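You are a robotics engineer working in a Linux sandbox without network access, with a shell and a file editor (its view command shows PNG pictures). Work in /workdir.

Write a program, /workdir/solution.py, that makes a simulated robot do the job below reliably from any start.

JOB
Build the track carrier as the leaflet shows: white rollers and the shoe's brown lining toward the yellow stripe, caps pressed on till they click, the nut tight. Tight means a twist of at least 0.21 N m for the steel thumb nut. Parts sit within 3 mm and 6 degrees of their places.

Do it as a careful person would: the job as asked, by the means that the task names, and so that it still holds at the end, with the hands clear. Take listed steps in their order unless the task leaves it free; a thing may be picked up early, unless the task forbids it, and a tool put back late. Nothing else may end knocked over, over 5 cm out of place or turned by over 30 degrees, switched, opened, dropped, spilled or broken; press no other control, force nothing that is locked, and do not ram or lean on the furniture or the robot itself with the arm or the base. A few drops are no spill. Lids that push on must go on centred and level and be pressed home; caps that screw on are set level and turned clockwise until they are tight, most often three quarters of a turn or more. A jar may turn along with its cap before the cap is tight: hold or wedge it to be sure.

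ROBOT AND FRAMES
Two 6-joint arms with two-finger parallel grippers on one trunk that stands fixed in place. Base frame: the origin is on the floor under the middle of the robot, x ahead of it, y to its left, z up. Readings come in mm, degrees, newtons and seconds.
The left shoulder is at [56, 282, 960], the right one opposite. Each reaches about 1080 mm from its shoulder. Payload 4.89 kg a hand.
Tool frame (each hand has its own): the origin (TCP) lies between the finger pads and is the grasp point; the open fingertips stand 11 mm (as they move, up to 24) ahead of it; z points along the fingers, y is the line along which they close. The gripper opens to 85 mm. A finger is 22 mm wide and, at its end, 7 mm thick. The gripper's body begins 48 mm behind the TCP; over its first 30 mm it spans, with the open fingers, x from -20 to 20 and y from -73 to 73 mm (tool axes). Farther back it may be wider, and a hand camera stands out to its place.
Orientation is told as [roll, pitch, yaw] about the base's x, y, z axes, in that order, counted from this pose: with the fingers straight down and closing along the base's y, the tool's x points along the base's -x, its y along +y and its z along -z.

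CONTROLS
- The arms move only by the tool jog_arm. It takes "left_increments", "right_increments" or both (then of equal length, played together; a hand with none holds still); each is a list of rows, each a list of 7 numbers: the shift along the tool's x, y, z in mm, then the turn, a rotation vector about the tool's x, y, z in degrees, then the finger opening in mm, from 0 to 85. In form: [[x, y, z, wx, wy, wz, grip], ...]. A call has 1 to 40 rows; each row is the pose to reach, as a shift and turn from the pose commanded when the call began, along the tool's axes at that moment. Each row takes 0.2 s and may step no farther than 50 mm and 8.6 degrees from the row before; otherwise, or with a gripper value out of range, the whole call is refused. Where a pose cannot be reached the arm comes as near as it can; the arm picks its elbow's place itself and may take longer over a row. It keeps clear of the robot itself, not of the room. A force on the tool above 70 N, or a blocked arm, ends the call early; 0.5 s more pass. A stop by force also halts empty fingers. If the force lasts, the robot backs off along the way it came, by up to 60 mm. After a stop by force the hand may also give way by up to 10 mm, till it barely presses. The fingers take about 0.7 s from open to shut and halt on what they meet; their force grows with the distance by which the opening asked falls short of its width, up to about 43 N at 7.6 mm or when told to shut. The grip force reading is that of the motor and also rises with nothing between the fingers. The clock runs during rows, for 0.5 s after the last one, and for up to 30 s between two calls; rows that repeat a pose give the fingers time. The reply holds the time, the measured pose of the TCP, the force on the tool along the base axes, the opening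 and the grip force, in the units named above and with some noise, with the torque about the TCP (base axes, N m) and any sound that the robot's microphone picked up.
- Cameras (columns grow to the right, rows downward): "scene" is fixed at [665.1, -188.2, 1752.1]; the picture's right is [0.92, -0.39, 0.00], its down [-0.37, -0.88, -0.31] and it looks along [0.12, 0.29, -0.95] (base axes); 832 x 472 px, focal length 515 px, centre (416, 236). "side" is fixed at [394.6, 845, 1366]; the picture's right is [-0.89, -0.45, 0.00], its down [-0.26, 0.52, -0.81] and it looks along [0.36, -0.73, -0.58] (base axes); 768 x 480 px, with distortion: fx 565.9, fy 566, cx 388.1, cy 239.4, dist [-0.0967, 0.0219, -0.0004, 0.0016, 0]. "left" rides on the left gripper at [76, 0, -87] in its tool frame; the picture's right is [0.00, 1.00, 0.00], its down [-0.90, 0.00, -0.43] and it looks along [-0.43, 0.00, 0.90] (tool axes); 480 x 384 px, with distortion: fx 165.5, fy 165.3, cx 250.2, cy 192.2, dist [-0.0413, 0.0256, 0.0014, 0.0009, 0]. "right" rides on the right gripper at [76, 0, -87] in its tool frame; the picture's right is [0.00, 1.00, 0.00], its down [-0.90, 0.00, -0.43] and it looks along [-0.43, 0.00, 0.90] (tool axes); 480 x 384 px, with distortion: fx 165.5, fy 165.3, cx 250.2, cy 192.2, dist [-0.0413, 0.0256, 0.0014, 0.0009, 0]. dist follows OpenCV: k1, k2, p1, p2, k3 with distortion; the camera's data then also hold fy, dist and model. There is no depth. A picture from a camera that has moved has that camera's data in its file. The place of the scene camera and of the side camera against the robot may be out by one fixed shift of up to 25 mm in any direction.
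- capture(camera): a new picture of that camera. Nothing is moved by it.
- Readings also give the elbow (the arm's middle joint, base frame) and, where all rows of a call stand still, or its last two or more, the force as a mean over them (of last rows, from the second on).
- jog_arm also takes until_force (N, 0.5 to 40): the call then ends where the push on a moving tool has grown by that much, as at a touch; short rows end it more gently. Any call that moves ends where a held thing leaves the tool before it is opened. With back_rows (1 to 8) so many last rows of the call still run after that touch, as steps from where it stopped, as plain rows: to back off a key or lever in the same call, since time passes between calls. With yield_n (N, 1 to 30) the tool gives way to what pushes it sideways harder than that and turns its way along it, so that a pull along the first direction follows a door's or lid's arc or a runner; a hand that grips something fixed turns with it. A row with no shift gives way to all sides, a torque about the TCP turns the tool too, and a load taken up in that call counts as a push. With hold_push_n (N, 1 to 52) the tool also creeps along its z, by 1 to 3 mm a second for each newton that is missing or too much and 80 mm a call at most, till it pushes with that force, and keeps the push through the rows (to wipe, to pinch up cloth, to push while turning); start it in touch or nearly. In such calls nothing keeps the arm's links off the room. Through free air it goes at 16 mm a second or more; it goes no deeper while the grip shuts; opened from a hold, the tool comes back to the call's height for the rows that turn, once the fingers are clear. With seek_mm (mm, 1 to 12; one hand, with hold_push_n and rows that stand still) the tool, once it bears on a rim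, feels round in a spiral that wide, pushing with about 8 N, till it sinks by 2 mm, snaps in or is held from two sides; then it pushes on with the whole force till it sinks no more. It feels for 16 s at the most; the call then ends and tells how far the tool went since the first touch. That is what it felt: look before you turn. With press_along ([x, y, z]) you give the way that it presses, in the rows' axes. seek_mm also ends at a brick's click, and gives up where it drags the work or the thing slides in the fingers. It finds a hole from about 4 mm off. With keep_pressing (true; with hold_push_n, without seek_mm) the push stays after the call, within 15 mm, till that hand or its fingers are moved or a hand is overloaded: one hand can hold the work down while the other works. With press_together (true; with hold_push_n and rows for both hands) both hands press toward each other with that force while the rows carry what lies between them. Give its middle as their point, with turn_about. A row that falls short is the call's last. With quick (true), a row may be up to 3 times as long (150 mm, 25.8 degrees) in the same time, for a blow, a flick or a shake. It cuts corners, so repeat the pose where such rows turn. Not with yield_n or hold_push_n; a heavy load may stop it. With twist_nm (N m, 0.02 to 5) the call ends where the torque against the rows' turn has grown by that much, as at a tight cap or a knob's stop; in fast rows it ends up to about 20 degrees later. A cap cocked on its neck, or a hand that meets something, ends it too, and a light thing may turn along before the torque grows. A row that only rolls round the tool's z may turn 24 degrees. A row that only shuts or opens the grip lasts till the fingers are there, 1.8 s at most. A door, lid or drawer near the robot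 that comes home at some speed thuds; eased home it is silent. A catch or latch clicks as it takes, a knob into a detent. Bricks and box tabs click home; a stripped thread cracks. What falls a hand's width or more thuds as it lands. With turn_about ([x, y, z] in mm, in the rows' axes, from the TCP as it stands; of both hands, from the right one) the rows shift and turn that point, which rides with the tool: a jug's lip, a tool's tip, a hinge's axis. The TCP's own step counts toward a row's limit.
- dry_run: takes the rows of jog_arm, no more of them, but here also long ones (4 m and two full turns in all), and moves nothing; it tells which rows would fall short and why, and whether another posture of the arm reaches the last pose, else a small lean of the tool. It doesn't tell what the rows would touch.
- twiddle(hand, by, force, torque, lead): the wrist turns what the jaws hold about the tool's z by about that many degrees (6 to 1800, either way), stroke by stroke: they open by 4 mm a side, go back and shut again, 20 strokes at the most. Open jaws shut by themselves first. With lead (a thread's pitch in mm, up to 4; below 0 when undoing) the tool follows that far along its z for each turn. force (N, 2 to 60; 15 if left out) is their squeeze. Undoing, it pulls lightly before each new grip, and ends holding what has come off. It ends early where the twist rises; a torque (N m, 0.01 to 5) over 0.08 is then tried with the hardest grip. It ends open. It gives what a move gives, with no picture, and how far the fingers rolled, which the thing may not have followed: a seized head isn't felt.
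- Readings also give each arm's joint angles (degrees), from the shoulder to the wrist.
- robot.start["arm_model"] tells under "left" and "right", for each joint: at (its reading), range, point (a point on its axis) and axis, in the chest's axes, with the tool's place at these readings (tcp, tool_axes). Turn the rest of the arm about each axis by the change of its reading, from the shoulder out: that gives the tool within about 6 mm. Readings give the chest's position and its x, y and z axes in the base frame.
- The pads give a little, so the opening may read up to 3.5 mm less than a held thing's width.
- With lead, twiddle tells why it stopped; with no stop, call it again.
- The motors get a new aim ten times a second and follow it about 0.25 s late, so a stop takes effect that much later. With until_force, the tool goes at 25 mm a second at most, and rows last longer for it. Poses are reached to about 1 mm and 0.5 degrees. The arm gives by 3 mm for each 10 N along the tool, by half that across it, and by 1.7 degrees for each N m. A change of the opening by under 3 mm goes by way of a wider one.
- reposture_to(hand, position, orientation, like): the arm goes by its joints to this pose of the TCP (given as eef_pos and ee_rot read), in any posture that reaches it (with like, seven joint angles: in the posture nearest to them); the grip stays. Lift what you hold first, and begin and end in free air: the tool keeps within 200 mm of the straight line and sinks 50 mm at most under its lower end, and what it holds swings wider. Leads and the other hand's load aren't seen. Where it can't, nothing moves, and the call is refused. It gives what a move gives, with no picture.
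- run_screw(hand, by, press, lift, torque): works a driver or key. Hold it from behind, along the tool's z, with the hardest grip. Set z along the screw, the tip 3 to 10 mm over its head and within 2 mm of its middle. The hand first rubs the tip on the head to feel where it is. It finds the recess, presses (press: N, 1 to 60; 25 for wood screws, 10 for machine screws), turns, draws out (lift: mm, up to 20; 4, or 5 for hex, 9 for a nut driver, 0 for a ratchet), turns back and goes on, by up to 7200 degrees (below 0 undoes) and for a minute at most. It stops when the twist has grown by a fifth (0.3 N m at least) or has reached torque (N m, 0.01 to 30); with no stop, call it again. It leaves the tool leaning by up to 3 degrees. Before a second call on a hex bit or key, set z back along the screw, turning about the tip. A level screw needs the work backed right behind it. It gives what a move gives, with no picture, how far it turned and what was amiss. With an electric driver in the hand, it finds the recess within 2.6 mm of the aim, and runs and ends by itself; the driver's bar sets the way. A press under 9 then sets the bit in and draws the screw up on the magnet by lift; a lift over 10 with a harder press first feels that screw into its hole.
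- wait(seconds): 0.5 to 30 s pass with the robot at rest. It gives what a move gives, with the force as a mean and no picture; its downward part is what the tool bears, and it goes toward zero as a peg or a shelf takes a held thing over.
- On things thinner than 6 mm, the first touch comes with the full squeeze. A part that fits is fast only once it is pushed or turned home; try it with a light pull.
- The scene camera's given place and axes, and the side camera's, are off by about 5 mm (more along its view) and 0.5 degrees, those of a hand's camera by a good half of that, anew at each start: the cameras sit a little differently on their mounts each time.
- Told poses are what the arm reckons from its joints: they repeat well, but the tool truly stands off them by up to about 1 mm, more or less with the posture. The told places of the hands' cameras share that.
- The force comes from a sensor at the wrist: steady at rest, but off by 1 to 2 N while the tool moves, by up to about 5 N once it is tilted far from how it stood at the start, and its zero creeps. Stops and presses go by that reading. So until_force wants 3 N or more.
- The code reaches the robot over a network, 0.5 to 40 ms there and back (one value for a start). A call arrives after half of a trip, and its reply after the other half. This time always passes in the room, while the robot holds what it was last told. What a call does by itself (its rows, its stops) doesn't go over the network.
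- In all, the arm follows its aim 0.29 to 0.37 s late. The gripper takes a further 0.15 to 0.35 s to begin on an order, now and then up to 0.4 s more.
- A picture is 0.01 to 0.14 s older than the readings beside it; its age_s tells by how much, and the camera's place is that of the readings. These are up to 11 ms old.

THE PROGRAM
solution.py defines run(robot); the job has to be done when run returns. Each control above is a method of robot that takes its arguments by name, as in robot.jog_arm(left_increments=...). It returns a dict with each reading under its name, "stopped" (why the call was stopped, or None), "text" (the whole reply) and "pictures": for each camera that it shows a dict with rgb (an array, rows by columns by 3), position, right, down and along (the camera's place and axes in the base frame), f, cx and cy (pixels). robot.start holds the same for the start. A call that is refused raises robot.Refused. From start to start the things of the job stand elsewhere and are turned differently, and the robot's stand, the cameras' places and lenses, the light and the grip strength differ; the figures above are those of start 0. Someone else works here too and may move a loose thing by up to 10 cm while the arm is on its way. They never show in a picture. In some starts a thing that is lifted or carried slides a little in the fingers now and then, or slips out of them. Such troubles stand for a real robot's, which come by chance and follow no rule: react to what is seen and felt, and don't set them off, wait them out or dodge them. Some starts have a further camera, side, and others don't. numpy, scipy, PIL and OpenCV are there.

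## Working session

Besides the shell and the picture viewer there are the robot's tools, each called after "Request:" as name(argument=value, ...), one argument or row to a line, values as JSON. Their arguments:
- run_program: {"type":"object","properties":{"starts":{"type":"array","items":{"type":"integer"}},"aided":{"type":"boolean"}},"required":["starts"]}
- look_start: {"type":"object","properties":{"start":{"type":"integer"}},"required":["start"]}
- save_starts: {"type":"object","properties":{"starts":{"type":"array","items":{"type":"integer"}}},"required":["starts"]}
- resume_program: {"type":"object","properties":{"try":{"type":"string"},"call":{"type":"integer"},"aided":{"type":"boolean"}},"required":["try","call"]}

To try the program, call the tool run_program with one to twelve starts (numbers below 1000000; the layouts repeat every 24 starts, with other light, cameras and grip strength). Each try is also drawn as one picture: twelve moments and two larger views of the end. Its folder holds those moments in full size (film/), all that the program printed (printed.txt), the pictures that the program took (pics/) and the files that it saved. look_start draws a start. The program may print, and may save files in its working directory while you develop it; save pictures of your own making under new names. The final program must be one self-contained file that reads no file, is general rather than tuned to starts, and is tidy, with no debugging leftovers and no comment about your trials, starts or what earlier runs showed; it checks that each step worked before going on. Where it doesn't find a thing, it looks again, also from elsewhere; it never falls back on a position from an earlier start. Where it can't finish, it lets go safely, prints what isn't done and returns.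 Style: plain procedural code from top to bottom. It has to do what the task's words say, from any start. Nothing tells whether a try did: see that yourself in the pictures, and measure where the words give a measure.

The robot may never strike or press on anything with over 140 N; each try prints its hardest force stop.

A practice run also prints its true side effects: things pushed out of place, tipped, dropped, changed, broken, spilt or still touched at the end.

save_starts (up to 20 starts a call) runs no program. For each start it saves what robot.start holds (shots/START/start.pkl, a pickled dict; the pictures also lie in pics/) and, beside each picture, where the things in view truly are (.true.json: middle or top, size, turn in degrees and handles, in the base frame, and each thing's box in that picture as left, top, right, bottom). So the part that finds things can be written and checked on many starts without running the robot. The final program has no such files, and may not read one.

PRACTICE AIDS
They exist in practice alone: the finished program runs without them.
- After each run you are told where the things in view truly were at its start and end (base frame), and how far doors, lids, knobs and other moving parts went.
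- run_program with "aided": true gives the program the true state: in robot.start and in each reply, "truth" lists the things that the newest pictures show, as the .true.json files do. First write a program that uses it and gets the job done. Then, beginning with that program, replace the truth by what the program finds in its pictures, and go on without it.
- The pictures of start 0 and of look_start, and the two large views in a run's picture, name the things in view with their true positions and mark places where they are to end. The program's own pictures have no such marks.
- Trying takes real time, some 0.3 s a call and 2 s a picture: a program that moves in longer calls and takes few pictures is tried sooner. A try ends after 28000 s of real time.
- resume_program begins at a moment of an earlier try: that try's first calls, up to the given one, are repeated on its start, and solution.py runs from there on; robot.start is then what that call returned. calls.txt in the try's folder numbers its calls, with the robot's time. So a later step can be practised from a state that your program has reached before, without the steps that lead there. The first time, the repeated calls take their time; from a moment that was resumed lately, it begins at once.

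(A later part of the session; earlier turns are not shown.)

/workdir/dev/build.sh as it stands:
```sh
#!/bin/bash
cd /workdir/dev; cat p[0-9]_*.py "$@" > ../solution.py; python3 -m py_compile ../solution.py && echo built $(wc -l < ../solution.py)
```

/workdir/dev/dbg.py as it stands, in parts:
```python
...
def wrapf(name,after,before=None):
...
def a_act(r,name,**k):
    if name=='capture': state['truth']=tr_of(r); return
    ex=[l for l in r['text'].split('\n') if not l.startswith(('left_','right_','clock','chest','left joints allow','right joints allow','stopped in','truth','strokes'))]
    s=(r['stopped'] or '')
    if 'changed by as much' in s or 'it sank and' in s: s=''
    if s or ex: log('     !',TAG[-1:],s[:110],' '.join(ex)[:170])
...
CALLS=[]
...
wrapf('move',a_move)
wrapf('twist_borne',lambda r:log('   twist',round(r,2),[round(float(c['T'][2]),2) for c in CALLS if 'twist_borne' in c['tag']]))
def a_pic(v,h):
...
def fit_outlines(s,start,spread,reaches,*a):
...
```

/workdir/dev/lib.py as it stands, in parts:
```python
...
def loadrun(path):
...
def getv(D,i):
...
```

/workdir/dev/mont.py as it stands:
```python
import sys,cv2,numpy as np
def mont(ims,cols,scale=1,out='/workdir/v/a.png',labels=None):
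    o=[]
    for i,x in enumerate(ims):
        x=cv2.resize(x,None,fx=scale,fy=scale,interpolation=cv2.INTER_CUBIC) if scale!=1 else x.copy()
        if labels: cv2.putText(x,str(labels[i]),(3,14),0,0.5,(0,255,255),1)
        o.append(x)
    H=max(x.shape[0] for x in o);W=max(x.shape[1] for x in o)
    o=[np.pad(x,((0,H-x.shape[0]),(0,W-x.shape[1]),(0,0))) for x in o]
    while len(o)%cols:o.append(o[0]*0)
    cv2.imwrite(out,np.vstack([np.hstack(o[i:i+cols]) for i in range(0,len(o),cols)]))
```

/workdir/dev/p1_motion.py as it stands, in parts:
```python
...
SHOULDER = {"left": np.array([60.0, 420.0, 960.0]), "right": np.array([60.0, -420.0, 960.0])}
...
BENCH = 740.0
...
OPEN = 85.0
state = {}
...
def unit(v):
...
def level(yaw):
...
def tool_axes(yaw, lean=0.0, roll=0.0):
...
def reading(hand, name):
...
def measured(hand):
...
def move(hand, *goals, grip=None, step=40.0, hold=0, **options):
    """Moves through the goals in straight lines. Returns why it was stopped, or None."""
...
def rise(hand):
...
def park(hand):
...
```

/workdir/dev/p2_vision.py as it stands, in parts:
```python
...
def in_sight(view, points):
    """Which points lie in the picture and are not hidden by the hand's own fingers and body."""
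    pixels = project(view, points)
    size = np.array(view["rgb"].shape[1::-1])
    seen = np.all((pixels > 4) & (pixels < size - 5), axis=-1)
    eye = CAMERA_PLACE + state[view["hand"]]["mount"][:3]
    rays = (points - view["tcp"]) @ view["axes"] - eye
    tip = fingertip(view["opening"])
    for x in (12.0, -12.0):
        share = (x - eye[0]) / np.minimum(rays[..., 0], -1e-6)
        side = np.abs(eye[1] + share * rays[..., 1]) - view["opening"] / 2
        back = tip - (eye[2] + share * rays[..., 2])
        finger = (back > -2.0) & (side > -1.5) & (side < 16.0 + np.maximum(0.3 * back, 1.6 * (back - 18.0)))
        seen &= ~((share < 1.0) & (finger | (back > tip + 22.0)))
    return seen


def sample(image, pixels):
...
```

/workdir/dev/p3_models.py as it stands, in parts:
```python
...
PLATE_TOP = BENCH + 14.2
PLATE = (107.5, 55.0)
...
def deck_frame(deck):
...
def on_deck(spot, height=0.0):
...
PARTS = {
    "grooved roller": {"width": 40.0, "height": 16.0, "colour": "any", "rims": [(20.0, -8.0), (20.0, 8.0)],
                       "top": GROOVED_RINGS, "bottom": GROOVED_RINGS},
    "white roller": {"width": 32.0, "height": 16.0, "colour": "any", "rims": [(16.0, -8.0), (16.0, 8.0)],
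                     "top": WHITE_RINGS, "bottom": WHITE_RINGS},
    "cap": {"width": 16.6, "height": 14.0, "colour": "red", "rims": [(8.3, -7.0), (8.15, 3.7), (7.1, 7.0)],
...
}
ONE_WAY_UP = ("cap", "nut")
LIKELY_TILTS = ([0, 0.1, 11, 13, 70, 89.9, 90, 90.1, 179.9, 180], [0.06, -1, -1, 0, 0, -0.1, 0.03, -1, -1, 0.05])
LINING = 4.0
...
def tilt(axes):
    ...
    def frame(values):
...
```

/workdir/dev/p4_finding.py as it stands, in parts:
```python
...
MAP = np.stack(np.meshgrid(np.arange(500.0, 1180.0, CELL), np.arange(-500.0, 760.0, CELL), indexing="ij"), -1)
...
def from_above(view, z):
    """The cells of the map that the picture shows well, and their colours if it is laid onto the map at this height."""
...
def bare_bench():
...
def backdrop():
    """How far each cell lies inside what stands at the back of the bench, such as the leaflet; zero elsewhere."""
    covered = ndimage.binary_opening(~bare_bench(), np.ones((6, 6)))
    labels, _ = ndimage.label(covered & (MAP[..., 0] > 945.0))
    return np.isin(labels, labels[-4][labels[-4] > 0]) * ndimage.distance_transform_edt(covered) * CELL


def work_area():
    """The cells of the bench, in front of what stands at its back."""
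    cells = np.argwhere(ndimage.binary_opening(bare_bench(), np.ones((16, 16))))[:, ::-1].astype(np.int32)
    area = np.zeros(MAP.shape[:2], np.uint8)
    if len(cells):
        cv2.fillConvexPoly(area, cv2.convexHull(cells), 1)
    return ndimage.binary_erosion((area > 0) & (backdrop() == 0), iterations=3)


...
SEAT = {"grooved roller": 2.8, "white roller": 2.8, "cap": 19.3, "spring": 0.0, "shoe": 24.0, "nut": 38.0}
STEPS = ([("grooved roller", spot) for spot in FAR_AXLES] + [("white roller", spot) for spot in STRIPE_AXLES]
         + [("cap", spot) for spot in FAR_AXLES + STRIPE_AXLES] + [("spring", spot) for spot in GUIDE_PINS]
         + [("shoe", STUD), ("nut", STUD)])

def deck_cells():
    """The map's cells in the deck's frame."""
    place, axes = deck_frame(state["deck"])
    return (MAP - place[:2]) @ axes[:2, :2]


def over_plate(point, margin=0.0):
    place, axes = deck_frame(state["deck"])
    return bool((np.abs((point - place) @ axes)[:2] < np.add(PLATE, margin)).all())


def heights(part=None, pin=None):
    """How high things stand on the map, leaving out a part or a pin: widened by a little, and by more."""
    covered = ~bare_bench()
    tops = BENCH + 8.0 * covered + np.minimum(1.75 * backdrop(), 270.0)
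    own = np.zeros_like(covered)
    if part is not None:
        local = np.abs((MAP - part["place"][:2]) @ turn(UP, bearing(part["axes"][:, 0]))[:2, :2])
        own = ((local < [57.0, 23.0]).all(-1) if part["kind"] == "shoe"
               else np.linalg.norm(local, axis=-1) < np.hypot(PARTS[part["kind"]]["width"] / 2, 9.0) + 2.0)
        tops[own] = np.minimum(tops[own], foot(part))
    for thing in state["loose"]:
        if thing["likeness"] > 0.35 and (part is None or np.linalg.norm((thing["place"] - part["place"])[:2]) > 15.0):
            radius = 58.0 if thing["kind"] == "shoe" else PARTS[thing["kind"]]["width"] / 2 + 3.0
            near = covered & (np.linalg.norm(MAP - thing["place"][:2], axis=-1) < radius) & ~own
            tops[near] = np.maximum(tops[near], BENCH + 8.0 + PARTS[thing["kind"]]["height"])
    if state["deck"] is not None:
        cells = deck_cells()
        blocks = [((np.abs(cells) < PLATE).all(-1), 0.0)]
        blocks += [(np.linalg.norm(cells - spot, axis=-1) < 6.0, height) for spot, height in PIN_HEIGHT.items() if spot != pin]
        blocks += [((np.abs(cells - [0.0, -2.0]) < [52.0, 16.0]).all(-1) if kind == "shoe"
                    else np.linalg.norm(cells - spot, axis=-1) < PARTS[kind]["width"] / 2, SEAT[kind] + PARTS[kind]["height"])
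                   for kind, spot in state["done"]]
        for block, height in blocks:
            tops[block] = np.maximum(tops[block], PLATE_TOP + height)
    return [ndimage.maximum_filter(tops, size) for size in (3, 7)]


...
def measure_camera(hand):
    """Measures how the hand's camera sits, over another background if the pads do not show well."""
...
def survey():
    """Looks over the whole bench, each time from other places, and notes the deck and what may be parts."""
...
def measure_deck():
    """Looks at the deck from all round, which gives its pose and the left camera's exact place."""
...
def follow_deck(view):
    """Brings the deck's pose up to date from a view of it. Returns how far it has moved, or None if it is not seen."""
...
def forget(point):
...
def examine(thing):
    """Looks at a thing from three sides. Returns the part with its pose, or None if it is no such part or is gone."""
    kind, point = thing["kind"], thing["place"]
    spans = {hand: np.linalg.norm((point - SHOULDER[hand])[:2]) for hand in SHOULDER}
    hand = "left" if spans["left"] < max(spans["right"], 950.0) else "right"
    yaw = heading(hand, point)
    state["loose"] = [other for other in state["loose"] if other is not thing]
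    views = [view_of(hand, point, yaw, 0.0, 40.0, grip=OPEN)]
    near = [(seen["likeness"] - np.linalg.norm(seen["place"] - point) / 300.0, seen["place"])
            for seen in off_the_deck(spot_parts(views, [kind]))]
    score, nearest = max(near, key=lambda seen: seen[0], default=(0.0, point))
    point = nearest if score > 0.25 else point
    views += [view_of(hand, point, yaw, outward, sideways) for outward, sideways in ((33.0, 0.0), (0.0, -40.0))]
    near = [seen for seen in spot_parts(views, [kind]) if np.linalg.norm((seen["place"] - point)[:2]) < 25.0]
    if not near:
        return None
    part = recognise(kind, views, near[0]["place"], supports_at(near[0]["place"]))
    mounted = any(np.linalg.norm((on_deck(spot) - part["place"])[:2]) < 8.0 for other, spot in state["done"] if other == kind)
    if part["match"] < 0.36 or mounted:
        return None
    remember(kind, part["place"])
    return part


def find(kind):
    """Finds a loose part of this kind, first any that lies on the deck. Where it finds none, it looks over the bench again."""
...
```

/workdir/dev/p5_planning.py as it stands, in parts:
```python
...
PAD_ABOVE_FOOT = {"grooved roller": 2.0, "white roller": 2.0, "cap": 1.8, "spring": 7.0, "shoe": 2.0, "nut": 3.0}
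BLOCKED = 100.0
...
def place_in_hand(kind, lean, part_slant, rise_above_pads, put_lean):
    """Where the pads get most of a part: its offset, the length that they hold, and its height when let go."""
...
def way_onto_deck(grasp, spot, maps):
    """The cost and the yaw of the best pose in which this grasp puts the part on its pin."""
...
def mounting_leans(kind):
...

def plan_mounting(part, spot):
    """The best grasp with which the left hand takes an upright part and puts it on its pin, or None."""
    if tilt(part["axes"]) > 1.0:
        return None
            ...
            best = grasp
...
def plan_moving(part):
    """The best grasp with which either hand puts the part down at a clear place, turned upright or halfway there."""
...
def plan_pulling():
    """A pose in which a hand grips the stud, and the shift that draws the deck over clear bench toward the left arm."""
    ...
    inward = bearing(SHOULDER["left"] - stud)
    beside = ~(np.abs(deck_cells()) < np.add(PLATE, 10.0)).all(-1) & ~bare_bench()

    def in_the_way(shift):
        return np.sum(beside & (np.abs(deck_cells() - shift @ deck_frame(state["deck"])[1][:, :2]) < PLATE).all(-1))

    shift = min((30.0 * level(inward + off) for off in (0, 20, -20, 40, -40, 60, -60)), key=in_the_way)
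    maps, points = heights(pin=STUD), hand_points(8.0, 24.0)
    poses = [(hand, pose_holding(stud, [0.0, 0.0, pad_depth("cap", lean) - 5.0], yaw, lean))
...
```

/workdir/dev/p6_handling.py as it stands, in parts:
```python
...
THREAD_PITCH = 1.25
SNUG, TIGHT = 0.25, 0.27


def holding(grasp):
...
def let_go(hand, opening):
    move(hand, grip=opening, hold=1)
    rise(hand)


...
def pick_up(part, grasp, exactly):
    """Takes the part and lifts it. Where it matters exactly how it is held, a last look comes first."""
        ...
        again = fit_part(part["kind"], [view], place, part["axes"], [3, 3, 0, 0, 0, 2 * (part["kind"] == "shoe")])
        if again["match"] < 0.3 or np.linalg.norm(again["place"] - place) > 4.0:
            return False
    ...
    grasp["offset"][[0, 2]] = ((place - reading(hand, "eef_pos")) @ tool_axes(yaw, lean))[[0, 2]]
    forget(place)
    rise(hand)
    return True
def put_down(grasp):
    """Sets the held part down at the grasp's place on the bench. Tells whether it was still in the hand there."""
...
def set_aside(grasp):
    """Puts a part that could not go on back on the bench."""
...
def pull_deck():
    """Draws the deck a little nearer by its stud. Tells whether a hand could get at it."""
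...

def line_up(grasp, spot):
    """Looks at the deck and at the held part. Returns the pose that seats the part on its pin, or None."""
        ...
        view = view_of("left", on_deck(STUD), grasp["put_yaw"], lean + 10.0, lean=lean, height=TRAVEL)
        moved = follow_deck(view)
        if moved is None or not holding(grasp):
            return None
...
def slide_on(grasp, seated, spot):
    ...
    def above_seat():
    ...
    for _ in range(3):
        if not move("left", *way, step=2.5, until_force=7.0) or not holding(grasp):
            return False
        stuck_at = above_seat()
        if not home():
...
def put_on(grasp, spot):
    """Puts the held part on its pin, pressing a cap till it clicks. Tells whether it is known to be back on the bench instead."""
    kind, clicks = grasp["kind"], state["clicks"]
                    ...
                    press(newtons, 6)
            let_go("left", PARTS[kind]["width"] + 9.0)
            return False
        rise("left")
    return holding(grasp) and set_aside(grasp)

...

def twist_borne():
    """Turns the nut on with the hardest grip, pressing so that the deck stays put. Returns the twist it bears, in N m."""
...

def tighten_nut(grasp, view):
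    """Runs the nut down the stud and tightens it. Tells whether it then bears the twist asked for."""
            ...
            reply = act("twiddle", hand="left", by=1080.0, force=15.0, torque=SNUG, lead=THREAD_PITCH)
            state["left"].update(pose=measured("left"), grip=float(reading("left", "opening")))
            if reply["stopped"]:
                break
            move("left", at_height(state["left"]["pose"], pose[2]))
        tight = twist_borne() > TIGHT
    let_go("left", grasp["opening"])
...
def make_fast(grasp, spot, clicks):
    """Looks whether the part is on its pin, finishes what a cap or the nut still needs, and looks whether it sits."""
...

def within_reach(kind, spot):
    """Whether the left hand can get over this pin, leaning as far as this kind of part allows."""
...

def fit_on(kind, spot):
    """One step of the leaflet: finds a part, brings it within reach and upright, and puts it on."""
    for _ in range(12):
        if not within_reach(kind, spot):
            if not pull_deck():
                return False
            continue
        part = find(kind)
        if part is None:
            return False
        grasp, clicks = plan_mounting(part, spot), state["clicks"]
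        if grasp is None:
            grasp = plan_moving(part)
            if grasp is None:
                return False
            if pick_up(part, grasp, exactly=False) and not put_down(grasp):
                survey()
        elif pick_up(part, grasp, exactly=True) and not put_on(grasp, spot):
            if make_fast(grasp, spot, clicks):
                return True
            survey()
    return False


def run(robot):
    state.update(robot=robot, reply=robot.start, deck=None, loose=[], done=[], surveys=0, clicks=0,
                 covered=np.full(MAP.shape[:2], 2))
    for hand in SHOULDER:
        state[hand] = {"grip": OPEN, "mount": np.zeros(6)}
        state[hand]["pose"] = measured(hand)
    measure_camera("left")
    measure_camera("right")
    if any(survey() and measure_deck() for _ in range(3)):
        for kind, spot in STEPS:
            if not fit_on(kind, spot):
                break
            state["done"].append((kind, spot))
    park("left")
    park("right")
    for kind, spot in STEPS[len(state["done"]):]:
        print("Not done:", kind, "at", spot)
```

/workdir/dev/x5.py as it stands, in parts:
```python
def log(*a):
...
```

View /workdir/v/a.png

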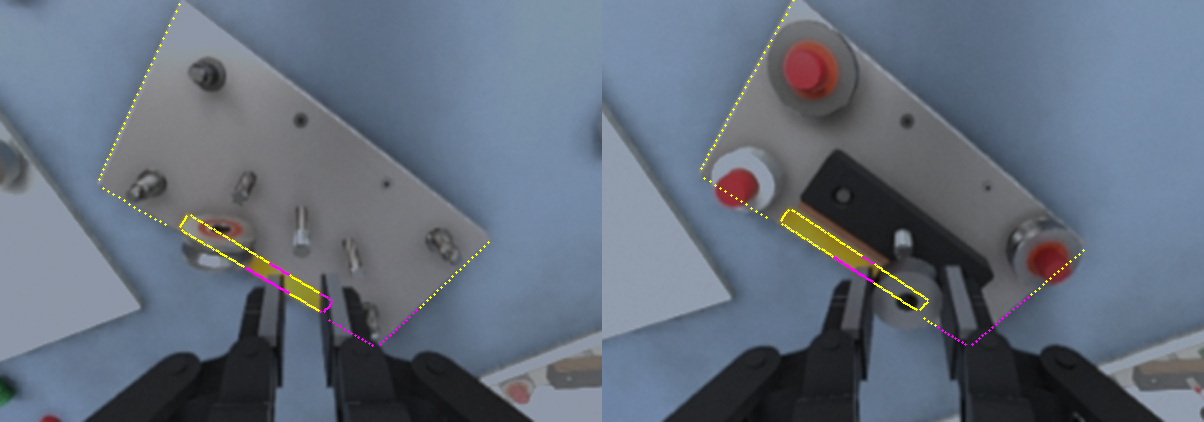

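```bash
cd /workdir/dev; cat > t9.py <<'E'
import re,glob,sys,numpy as np,collections
S=collections.defaultdict(lambda:([],[]))
for n in sys.argv[1:]:
  for f in glob.glob(f'/workdir/runs/{n}_start*/log.txt'):
    for l in open(f):
        m=re.search(r"seen (.*?) \[.*tilt (\d+) m ([\d.]+).*array\(\[(.*?)\]",l)
        if m:
            e=np.linalg.norm([float(x) for x in m.group(4).split(',')]); t=int(m.group(2))
            S[m.group(1),'flat' if t in(0,180) else 'tilt'][int(e>5)].append(float(m.group(3)))
for k in sorted(S): print(k,len(S[k][0]),'true',sorted(S[k][0])[:6],'false',sorted(S[k][1])[::-1][:6])
E
python t9.py 011 012 013 014 015
```

```text
('cap', 'flat') 89 true [0.43, 0.45, 0.47, 0.47, 0.48, 0.48] false []
('cap', 'tilt') 10 true [0.49, 0.56, 0.56, 0.59, 0.61, 0.64] false []
('grooved roller', 'flat') 37 true [0.44, 0.46, 0.46, 0.47, 0.48, 0.49] false []
('grooved roller', 'tilt') 2 true [0.46, 0.5] false []
('nut', 'flat') 13 true [0.48, 0.5, 0.58, 0.6, 0.61, 0.66] false [0.25]
('nut', 'tilt') 0 true [] false [0.62, 0.59, 0.59, 0.57, 0.54, 0.53]
('shoe', 'flat') 10 true [0.57, 0.62, 0.68, 0.69, 0.7, 0.73] false []
('spring', 'flat') 62 true [0.21, 0.23, 0.24, 0.26, 0.27, 0.27] false [0.07, 0.07]
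('spring', 'tilt') 5 true [0.34, 0.35, 0.35, 0.38, 0.42] false []
('white roller', 'flat') 32 true [0.41, 0.46, 0.46, 0.47, 0.47, 0.48] false []
('white roller', 'tilt') 1 true [0.62] false []
```

```bash
cd /workdir/runs; grep -H "seen nut" 01[1-5]*/log.txt | grep -v "tilt 0 " | cut -c1-200; grep -H "seen spring" 01[1-5]*/log.txt | grep "m 0\.[23]" | cut -c1-170 | awk 'NR%3==0' | head -12
```

```text
015_start19/log.txt: 1396   seen nut [939.1  71.1 765.4] tilt 44 m 0.26 sup 2 # 246 l ('T', array([ 48.1,  -9.9, -33.6]), 0) 
015_start19/log.txt: 1456   seen nut [668.5 317.9 754. ] tilt 90 m 0.31 sup 2 # 267 l ('T', array([-222.5,  236.9,  -45. ]), 0) 
015_start19/log.txt: 1472   seen nut [1069.1  125.1  749. ] tilt 31 m 0.29 sup 1 # 273 l ('T', array([178.1,  44.1, -50. ]), 0) 
015_start19/log.txt: 1481   seen nut [672.  259.1 754. ] tilt 90 m 0.27 sup 2 # 276 l ('T', array([-219. ,  178.1,  -45. ]), 0) 
015_start19/log.txt: 1550   seen nut [667.6 332.9 754. ] tilt 90 m 0.26 sup 2 # 300 l ('T', array([-223.4,  251.9,  -45. ]), 0) 
015_start19/log.txt: 1560   seen nut [926.5  78.3 806.2] tilt 90 m 0.2 sup 2 # 303 l ('T', array([35.5, -2.7,  7.2]), 0) 
015_start19/log.txt: 1605   seen nut [939.6  71.  765.5] tilt 43 m 0.24 sup 2 # 318 l ('T', array([ 48.6, -10. , -33.5]), 0) 
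015_start19/log.txt: 1628   seen nut [668.1 317.8 754. ] tilt 90 m 0.3 sup 2 # 327 l ('T', array([-222.9,  236.8,  -45. ]), 0) 
015_start4/log.txt:  886   seen nut [771.9  95.2 806.2] tilt 90 m 0.45 sup 2 # 144 l ('T', array([ 3.9, -3.8,  7.2]), 0) 
015_start4/log.txt:  954   seen nut [735.7 170.6 787. ] tilt 90 m 0.47 sup 2 # 177 l ('T', array([-32.3,  71.6, -12. ]), 0) 
015_start4/log.txt:  962   seen nut [733.6 174.6 787. ] tilt 90 m 0.47 sup 2 # 180 l ('T', array([-34.4,  75.6, -12. ]), 0) 
015_start4/log.txt:  970   seen nut [723.4 173.  768.2] tilt 90 m 0.59 sup 2 # 183 l ('T', array([-44.6,  74. , -30.8]), 0) 
015_start4/log.txt:  978   seen nut [723.7 173.1 768.2] tilt 90 m 0.62 sup 2 # 186 l ('T', array([-44.3,  74.1, -30.8]), 0) 
015_start4/log.txt:  985   seen nut [723.7 173.1 768.2] tilt 90 m 0.59 sup 2 # 189 l ('T', array([-44.3,  74.1, -30.8]), 0) 
015_start4/log.txt:  993   seen nut [723.8 172.8 768.2] tilt 90 m 0.57 sup 2 # 192 l ('T', array([-44.2,  73.8, -30.8]), 0) 
015_start4/log.txt: 1001   seen nut [723.1 174.  768.2] tilt 90 m 0.54 sup 2 # 195 l ('T', array([-44.9,  75. , -30.8]), 0) 
015_start4/log.txt: 1021   seen nut [737.3 174.2 787. ] tilt 90 m 0.49 sup 2 # 198 l ('T', array([-30.7,  75.2, -12. ]), 0) 
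015_start4/log.txt: 1029   seen nut [722.7 172.7 768.2] tilt 90 m 0.53 sup 2 # 201 l ('T', array([-45.3,  73.7, -30.8]), 0) 
012_start0/log.txt:  578   seen spring [ 722.6 -131.6  752. ] tilt 0 m 0.38 sup 1 # 133 l ('T', array([1.6, 0.4, 0. ]), 0) 
012_start0/log.txt:  743   seen spring [672.6 219.4 752. ] tilt 0 m 0.39 sup 1 # 154 l ('T', array([0.6, 0.4, 0. ]), 0) 
012_start1/log.txt:  651   seen spring [920.7 204.1 766.2] tilt 0 m 0.21 sup 1 # 149 l ('T', array([-0.3,  0.1,  0.2]), 0) 
012_start1/log.txt:  734   seen spring [849.2 -57.  760. ] tilt 0 m 0.29 sup 1 # 174 l ('T', array([-0.8,  1. ,  0. ]), 0) 
015_start19/log.txt:  687   seen spring [ 941.6 -214.9  747.6] tilt 90 m 0.35 sup 1 # 141 r ('T', array([ 1.6,  0.1, -0.4]), 90) 
015_start19/log.txt:  773   seen spring [859.9  60.3 766.2] tilt 0 m 0.26 sup 1 # 165 l ('T', array([-0.1, -0.7,  0.2]), 0) 
015_start5/log.txt:  486   seen spring [800.1 -79.2 760. ] tilt 0 m 0.38 sup 1 # 96 l ('T', array([-0.9,  0.8,  0. ]), 0) 
```

```bash
cd /workdir/dev; mkdir -p bak && cp p[0-9]_*.py bak/ && python - <<'E'
def sub(f,a,b):
    s=open(f).read(); assert s.count(a)==1,(f,a,s.count(a)); open(f,'w').write(s.replace(a,b))
# hidden by the held part
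sub('p2_vision.py','''    """Which points lie in the picture and are not hidden by the hand's own fingers and body."""''','''    """Which points lie in the picture and are not hidden by the hand or by what it holds."""''')
sub('p2_vision.py','''        seen &= ~((share < 1.0) & (finger | (back > tip + 22.0)))
''','''        seen &= ~((share < 1.0) & (finger | (back > tip + 22.0)))
    for middle, radius in view.get("held", []):
        seen &= np.linalg.norm(np.cross(unit(rays), middle - eye), axis=-1) > radius
''')
sub('p3_models.py','''ONE_WAY_UP = ("cap", "nut")
''','''LEAST_MATCH = {"grooved roller": 0.33, "white roller": 0.33, "cap": 0.3, "spring": 0.18, "shoe": 0.38, "nut": 0.36}
ONE_WAY_UP = ("cap", "nut")
''')
sub('p4_finding.py','''    """The cells of the bench, in front of what stands at its back."""''','''    """The cells of the bench that lie within reach, in front of what stands at its back."""''')
sub('p4_finding.py','''    return ndimage.binary_erosion((area > 0) & (backdrop() == 0), iterations=3)''','''    span = np.minimum(*(np.linalg.norm(MAP - shoulder[:2], axis=-1) for shoulder in SHOULDER.values()))
    return ndimage.binary_erosion((area > 0) & (backdrop() == 0) & (span < 1045.0), iterations=3)''')
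sub('p4_finding.py','''def heights(part=None, pin=None):''','''def mounted_parts(points, margin=0.0):
    """For each part that is on the deck: which of these points of the deck's frame lie over it, and its top's height."""
    return [((np.abs(points - [0.0, -LINING / 2]) < np.add([52.0, 16.0], margin)).all(-1) if kind == "shoe"
             else np.linalg.norm(points - spot, axis=-1) < PARTS[kind]["width"] / 2 + margin, SEAT[kind] + PARTS[kind]["height"])
            for kind, spot in state["done"]]


def heights(part=None, pin=None):''')
sub('p4_finding.py','''        cells = deck_cells()
        blocks = [((np.abs(cells) < PLATE).all(-1), 0.0)]
''','''        cells = in_deck_frame(MAP)
        blocks = [((np.abs(cells) < PLATE).all(-1), 0.0)] + mounted_parts(cells)
''')
sub('p4_finding.py','''        blocks += [((np.abs(cells - [0.0, -2.0]) < [52.0, 16.0]).all(-1) if kind == "shoe"
                    else np.linalg.norm(cells - spot, axis=-1) < PARTS[kind]["width"] / 2, SEAT[kind] + PARTS[kind]["height"])
                   for kind, spot in state["done"]]
''','')
sub('p4_finding.py','''def deck_cells():
    """The map's cells in the deck's frame."""
    place, axes = deck_frame(state["deck"])
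    return (MAP - place[:2]) @ axes[:2, :2]


def over_plate(point, margin=0.0):
    place, axes = deck_frame(state["deck"])
    return bool((np.abs((point - place) @ axes)[:2] < np.add(PLATE, margin)).all())
''','''def in_deck_frame(points):
    place, axes = deck_frame(state["deck"])
    return (points[..., :2] - place[:2]) @ axes[:2, :2]


def over_plate(points, margin=0.0):
    return (np.abs(in_deck_frame(points)) < np.add(PLATE, margin)).all(-1)
''')
sub('p4_finding.py','''        blocks = [((np.abs(cells) < PLATE).all(-1), 0.0)] + mounted_parts(cells)''','''        blocks = [(over_plate(MAP), 0.0)] + mounted_parts(cells)''')
sub('p4_finding.py','''    mounted = any(np.linalg.norm((on_deck(spot) - part["place"])[:2]) < 8.0 for other, spot in state["done"] if other == kind)
    if part["match"] < 0.36 or mounted:
''','''    clashes = [over and part["place"][2] < PLATE_TOP + top + 3.0 for over, top in mounted_parts(in_deck_frame(part["place"]), 5.0)]
    if part["match"] < LEAST_MATCH[kind] or any(clashes):
''')
sub('p5_planning.py','''    beside = ~(np.abs(deck_cells()) < np.add(PLATE, 10.0)).all(-1) & ~bare_bench()

    def in_the_way(shift):
        return np.sum(beside & (np.abs(deck_cells() - shift @ deck_frame(state["deck"])[1][:, :2]) < PLATE).all(-1))

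    shift = min((30.0 * level(inward + off) for off in (0, 20, -20, 40, -40, 60, -60)), key=in_the_way)
''','''    beside = ~over_plate(MAP, 10.0) & ~bare_bench()
    shifts = [22.0 * level(inward + off) for off in (0, 20, -20, 40, -40, 60, -60)]
    shift = min(shifts, key=lambda shift: np.sum(beside & over_plate(MAP - shift[:2])))
''')
sub('p5_planning.py','''def plan_mounting(part, spot):''','''def room_on_deck(kind, spot):
    """Whether the left hand can get at this pin with a part of this kind, where the deck now lies."""
    maps = heights(pin=spot)
    for lean, part_yaw in itertools.product(mounting_leans(kind), (0.0, 180.0)):
        offset = place_in_hand(kind, lean, 0.0, PARTS[kind]["height"] / 2 - PAD_ABOVE_FOOT[kind], lean)[0]
        if way_onto_deck({"kind": kind, "offset": offset, "put_lean": lean, "part_yaw": part_yaw}, spot, maps)[0] < BLOCKED:
            return True
    return False


def plan_mounting(part, spot):''')
f='p6_handling.py'
sub(f,'SNUG, TIGHT = 0.25, 0.27\n','# Twists in N m: the nut is run down to the first; it counts as tight if it then bears one of the others.\nSNUG, TIGHT = 0.25, (0.31, 0.26, 0.23)\n')
sub(f,'''    move(hand, grip=opening, hold=1)
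''','''    move(hand, grip=opening, hold=1)
    state["held"] = None
''')
sub(f,'again["match"] < 0.3 or','again["match"] < 0.8 * LEAST_MATCH[part["kind"]] or')
sub(f,'''    forget(place)
    rise(hand)''','''    state["held"] = grasp
    forget(place)
    rise(hand)''')
sub(f,'''        moved = follow_deck(view)
        if moved is None or not holding(grasp):''','''        moved = follow_deck(dict(view, held=bulk(grasp)))
        if moved is None or not holding(grasp):''')
sub(f,'''def line_up(grasp, spot):''','''def bulk(grasp):
    """Balls in the tool's frame that cover the held part."""
    model, along = PARTS[grasp["kind"]], tool_axes(0.0, grasp["put_lean"]).T @ level(0.0)
    return [(grasp["offset"] + x * along, np.hypot(model["width"], model["height"]) / 2)
            for x in (np.linspace(-40.0, 40.0, 7) if grasp["kind"] == "shoe" else [0.0])]


def line_up(grasp, spot):''')
sub(f,'''        if not move("left", *way, step=2.5, until_force=7.0) or not holding(grasp):
            return False
''','''        touched = move("left", *way, step=2.5, until_force=7.0) or above_seat() > -2.5
        if not touched or not holding(grasp):
            return False
''')
sub(f,'''    """Puts the held part on its pin, pressing a cap till it clicks. Tells whether it is known to be back on the bench instead."""''','''    """Puts the held part on its pin, pressing a cap till it clicks. Tells whether it left the hand, and not onto the bench."""''')
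sub(f,'''            let_go("left", PARTS[kind]["width"] + 9.0)
            return False
        rise("left")
    return holding(grasp) and set_aside(grasp)''','''            let_go("left", PARTS[kind]["width"] + 9.0)
            return True
        rise("left")
    return not (holding(grasp) and set_aside(grasp))''')
s=open(f).read()
i,j=s.index('def twist_borne'),s.index('def tighten_nut')
s=s[:i]+'''def bears_twist(torque):
    """Turns the nut on with the hardest grip, till it bears this twist. A push keeps the deck still, if the grip can spare it."""
    move("left", grip=0.0)
    push = float(np.clip(0.4 * (reading("left", "gripper_force") - 20.0), 0.0, 10.0))
    turns = [state["left"]["pose"] - [0.0, 0.0, 0.0, degrees, 0.0, 0.0] for degrees in range(3, 25, 3)]
    stopped = move("left", *turns, twist_nm=torque, **({"hold_push_n": push} if push > 1.0 else {}))
    return "torque" in (stopped or "")


'''+s[j:]
i,j=s.index('def within_reach'),s.index('def fit_on')
s=s[:i]+s[j:]
i=s.index('def fit_on')
s=s[:i]+'''def fit_on(kind, spot):
    """One step of the leaflet: finds a part, brings it within reach and upright, and puts it on."""
    shuffles = 0
    for _ in range(14):
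        part = find(kind)
        if part is None:
            return False
        grasp, clicks = plan_mounting(part, spot), state["clicks"]
        if grasp is not None:
            if pick_up(part, grasp, exactly=True):
                if put_on(grasp, spot) and make_fast(grasp, spot, clicks):
                    return True
                survey()
        elif shuffles == 2 or not room_on_deck(kind, spot):
            shuffles = 0
            if not pull_deck():
                survey()
        else:
            grasp = plan_moving(part)
            if grasp is None:
                forget(part["place"])
            elif pick_up(part, grasp, exactly=False):
                shuffles += tilt(part["axes"]) < 1.0
                if not put_down(grasp):
                    survey()
    return False


def build():
    for hand in SHOULDER:
        measure_camera(hand)
    if any(survey() and measure_deck() for _ in range(3)):
        for kind, spot in STEPS:
            if not fit_on(kind, spot):
                return
            state["done"].append((kind, spot))


def run(robot):
    state.update(robot=robot, reply=robot.start, deck=None, loose=[], done=[], held=None, surveys=0, clicks=0,
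                 covered=np.full(MAP.shape[:2], 2))
    for hand in SHOULDER:
        state[hand] = {"grip": OPEN, "mount": np.zeros(6)}
        state[hand]["pose"] = measured(hand)
    try:
        build()
    except robot.Refused as refusal:
        print("A move was refused:", refusal)
        if state["held"] is not None:
            set_aside(state["held"])
    for kind, spot in STEPS[len(state["done"]):]:
        print("Not done:", kind, "at", spot)
    for hand in SHOULDER:
        park(hand)
'''
open(f,'w').write(s)
sub(f,'''            state["left"].update(pose=measured("left"), grip=float(reading("left", "opening")))
''','''            state["left"].update(pose=pose, grip=float(reading("left", "opening")))
            state["left"]["pose"] = measured("left")
''')
sub(f,'tight = twist_borne() > TIGHT','tight = any(bears_twist(torque) for torque in TIGHT)')
sub('dbg.py',"""wrapf('twist_borne',lambda r:log('   twist',round(r,2),[round(float(c['T'][2]),2) for c in CALLS if 'twist_borne' in c['tag']]))""","""wrapf('bears_twist',lambda r,t:log('   twist' if r else '   TWIST',t,r,'gf',reading('left','gripper_force'),'z,yaw',CALLS[-2]['meas'][2:4],CALLS[-1]['meas'][2:4]))
wrapf('room_on_deck',lambda r,k,s:r or log('  NO ROOM'))""")
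sub('dbg.py',"if 'changed by as much' in s or","if 'changed by as much' in s or 'torque grew' in s or")
sub('dbg.py',"'truth','strokes'))]","'truth','strokes','stops so far'))]")
E
grep -n "deck_cells\|twist_borne\|within_reach" *.py | grep -v "^q\|^x\|^t[0-9]"; ./build.sh dbg.py; sed -n '/^def tighten_nut/,/^def make_fast/p' p6_handling.py
```

```text
dbg.py:72:wrapf('press',lambda r,n,rows,*a,**k:'twist_borne' in TAG or log('    press',n,k,rel(*state['cur']),'F',reading('left','ft_force')),lambda n,rows,*a,**k:k and log('    BEARS',rel(*state['cur'])))
built 1529
def tighten_nut(grasp, view):
    """Runs the nut down the stud and tightens it. Tells whether it then bears the twist asked for."""
    point = on_deck(STUD, SEAT["nut"] + PARTS["nut"]["height"] / 2 + 4.0) - told_error(view)
    pose = pose_holding(point, grasp["offset"] * [0, 0, 1], heading("left", point), 0.0)
    if not reach_down("left", pose, grasp["opening"]):
        return False
    move("left", grip=PARTS["nut"]["width"] - 4.0)
    tight = False
    if holding(grasp):
        for _ in range(4):
            reply = act("twiddle", hand="left", by=1080.0, force=15.0, torque=SNUG, lead=THREAD_PITCH)
            state["left"].update(pose=pose, grip=float(reading("left", "opening")))
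            state["left"]["pose"] = measured("left")
            if reply["stopped"]:
                break
            move("left", at_height(state["left"]["pose"], pose[2]))
        tight = any(bears_twist(torque) for torque in TIGHT)
    let_go("left", grasp["opening"])
    return tight


def make_fast(grasp, spot, clicks):
```

```bash
cd /workdir/dev; cat > q.py <<'E'
from lib import *
D=loadrun('/workdir/runs/015_start19')
for i,k,off in ((25,'grooved roller',[0,0,18.]),(229,'nut',[0,0,19.9]),(88,'cap',[0,0,19.2]),(199,'shoe',[0,2,25.7])):
    v=getv(D,i); g={'kind':k,'offset':np.array(off),'put_lean':v['pose'][4]}
    for w in (v,dict(v,held=bulk(g))):
        dk,m=fit_outlines([(w,deck_outlines,deck_frame)],v['deck'],[5,5,0,3],(5,3,1.5)); print(k,dk,round(m,2),end=' | ')
    print()
# start 1 situation
D=loadrun('/workdir/runs/015_start1'); state.update(covered=np.full(MAP.shape[:2],2),loose=[],done=STEPS[:4],deck=D[-1][1]['deck'])
for i in range(len(D)):
    v=getv(D,i); seen,c=from_above(v,BENCH); state["covered"][seen] = np.where(c["bench"][seen], 0, state["covered"][seen] + 1)
t=time.time(); print([room_on_deck(*s) for s in STEPS[4:]],time.time()-t); p=plan_pulling(); print(p)
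state['deck']=state['deck']+[*p[2],0]; print([room_on_deck(*s) for s in STEPS[4:]])
h=heights()[0]; im=cv2.applyColorMap(np.clip((h-740)*3,0,255).astype(np.uint8),cv2.COLORMAP_VIRIDIS); im[work_area()^ndimage.binary_erosion(work_area())]=255
mont([im[::-1,::-1]],1,2)
E
python q.py
```

```text
grooved roller [889.15  80.11 754.2   32.12] 0.38 | grooved roller [888.24  80.81 754.2   32.83] 0.31 | 
nut [891.26  80.13 754.2   31.71] 0.4 | nut [891.27  80.12 754.2   31.69] 0.59 | 
cap [889.51  80.06 754.2   31.98] 0.46 | cap [889.49  80.07 754.2   32.  ] 0.6 | 
shoe [890.28  80.09 754.2   32.01] 0.65 | shoe [890.29  80.09 754.2   32.01] 0.69 | 
[False, True, False, True, False, True, True, True] 0.5944089889526367
('left', array([911.3 , 228.75, 819.6 ,  -9.83,   0.  ,   0.  ]), array([-21.82,  -2.81,   0.  ]))
[False, True, False, True, True, True, True, True]
```

View /workdir/v/a.png

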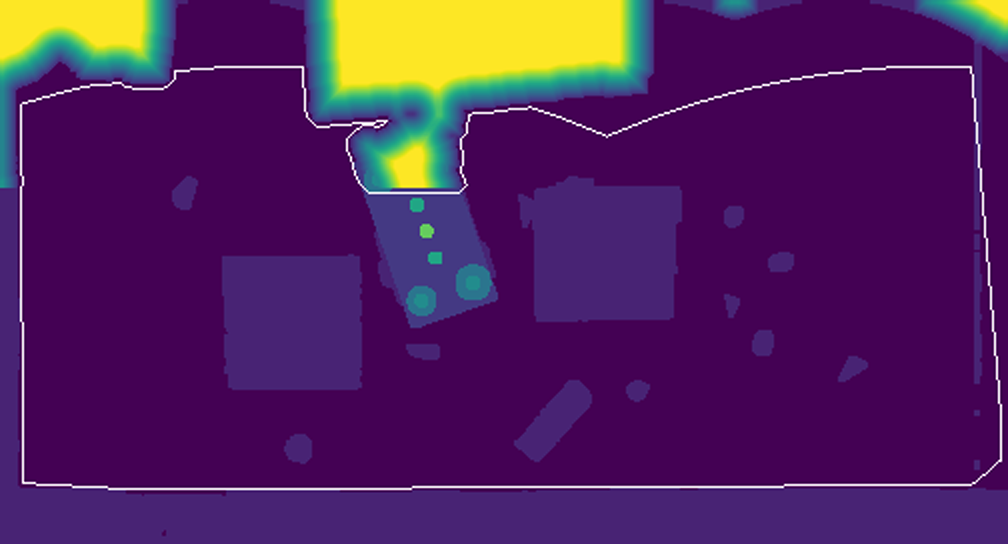

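```bash
cd /workdir/dev; python - <<'E'
def sub(f,a,b):
    s=open(f).read(); assert s.count(a)==1,(f,a,s.count(a)); open(f,'w').write(s.replace(a,b))
sub('p4_finding.py','''    covered = ndimage.binary_opening(~bare_bench(), np.ones((6, 6)))
''','''    covered = ~bare_bench() if state["deck"] is None else ~bare_bench() & ~over_plate(MAP, 6.0)
    covered = ndimage.maximum_filter(ndimage.minimum_filter(covered, 17), 17)
''')
sub('p6_handling.py','''        moved = follow_deck(dict(view, held=bulk(grasp)))
        if moved is None or not holding(grasp):''','''        moved = follow_deck(dict(view, held=bulk(grasp))) if holding(grasp) else None
        if moved is None:''')
sub('dbg.py',"'twist_borne' in TAG or ","")
E
python q.py | tail -3; cat t7.py
```

```text
[True, True, True, True, True, True, True, True] 0.42465853691101074
('left', array([911.3 , 228.75, 819.6 ,  -9.83,   0.  ,   0.  ]), array([-21.82,  -2.81,   0.  ]))
[True, True, True, True, True, True, True, True]
exec(open('lib.py').read())
from lay import things
def survey_test(r,show=False):
    D=loadrun(r); s=int(r.split('start')[-1])
    state.update(deck=None,loose=[],done=[],covered=np.full(MAP.shape[:2],2))
    views=[]; T={}
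    for i,(tag,w,tr) in enumerate(D[:14]):
        if 'survey' not in tag: continue
        v=getv(D,i); views.append(v)
        seen,colours=from_above(v,BENCH)
        state["covered"][seen]=np.where(colours["bench"][seen],0,state["covered"][seen]+1)
        for t in tr: T[(t['name'],tuple(np.round(np.array(t['centre'])/10)))]=t
    state['deck'],m=spot_deck(views)
    L=off_the_deck(spot_parts(views,list(PARTS))); o=[]
    for k in PARTS:
        C=[np.array(t['centre']) for t in T.values() if KN.get(t['name'])==k]
        tp=[max([x['likeness'] for x in L if x['kind']==k and np.linalg.norm((x['place']-c)[:2])<(30 if k=='shoe' else 14)],default=0) for c in C]
        fp=[x['likeness'] for x in L if x['kind']==k and all(np.linalg.norm((x['place']-c)[:2])>(30 if k=='shoe' else 14) for c in C)]
        o.append(f"{k[:2]} {min(tp):.2f}/{max(fp,default=0):.2f}"+('!' if min(tp)<max(max(fp,default=0),.45) else ' '))
    print(r.split('/')[-1].ljust(13),' '.join(o),'n>.35:',sum(x['likeness']>.35 for x in L))
    state['loose']=L
    if show:
        H=heights()[0]; im=cv2.applyColorMap(np.clip((H-740)*4,0,255).astype(np.uint8),cv2.COLORMAP_JET); im[~work_area()]//=2
        for x in L:
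            if x['likeness']>.35:
                c=cell_of(x['place']); cv2.putText(im,x['kind'][0],(int(c[1])-3,int(c[0])+3),0,.35,(255,255,255))
        return im[::-1,::-1].copy()
if __name__=='__main__':
    ims=[survey_test(r,True) for r in runs(*map(int,sys.argv[1:]))]
    mont(ims[:12],3)
```

View /workdir/v/a.png

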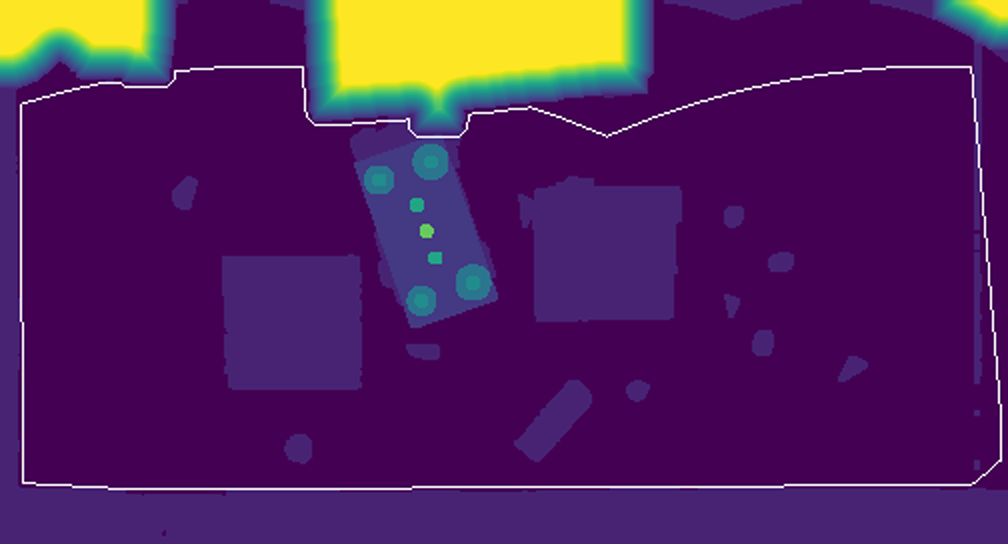

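```bash
cd /workdir/dev; ./build.sh dbg.py
```

```text
built 1530
```

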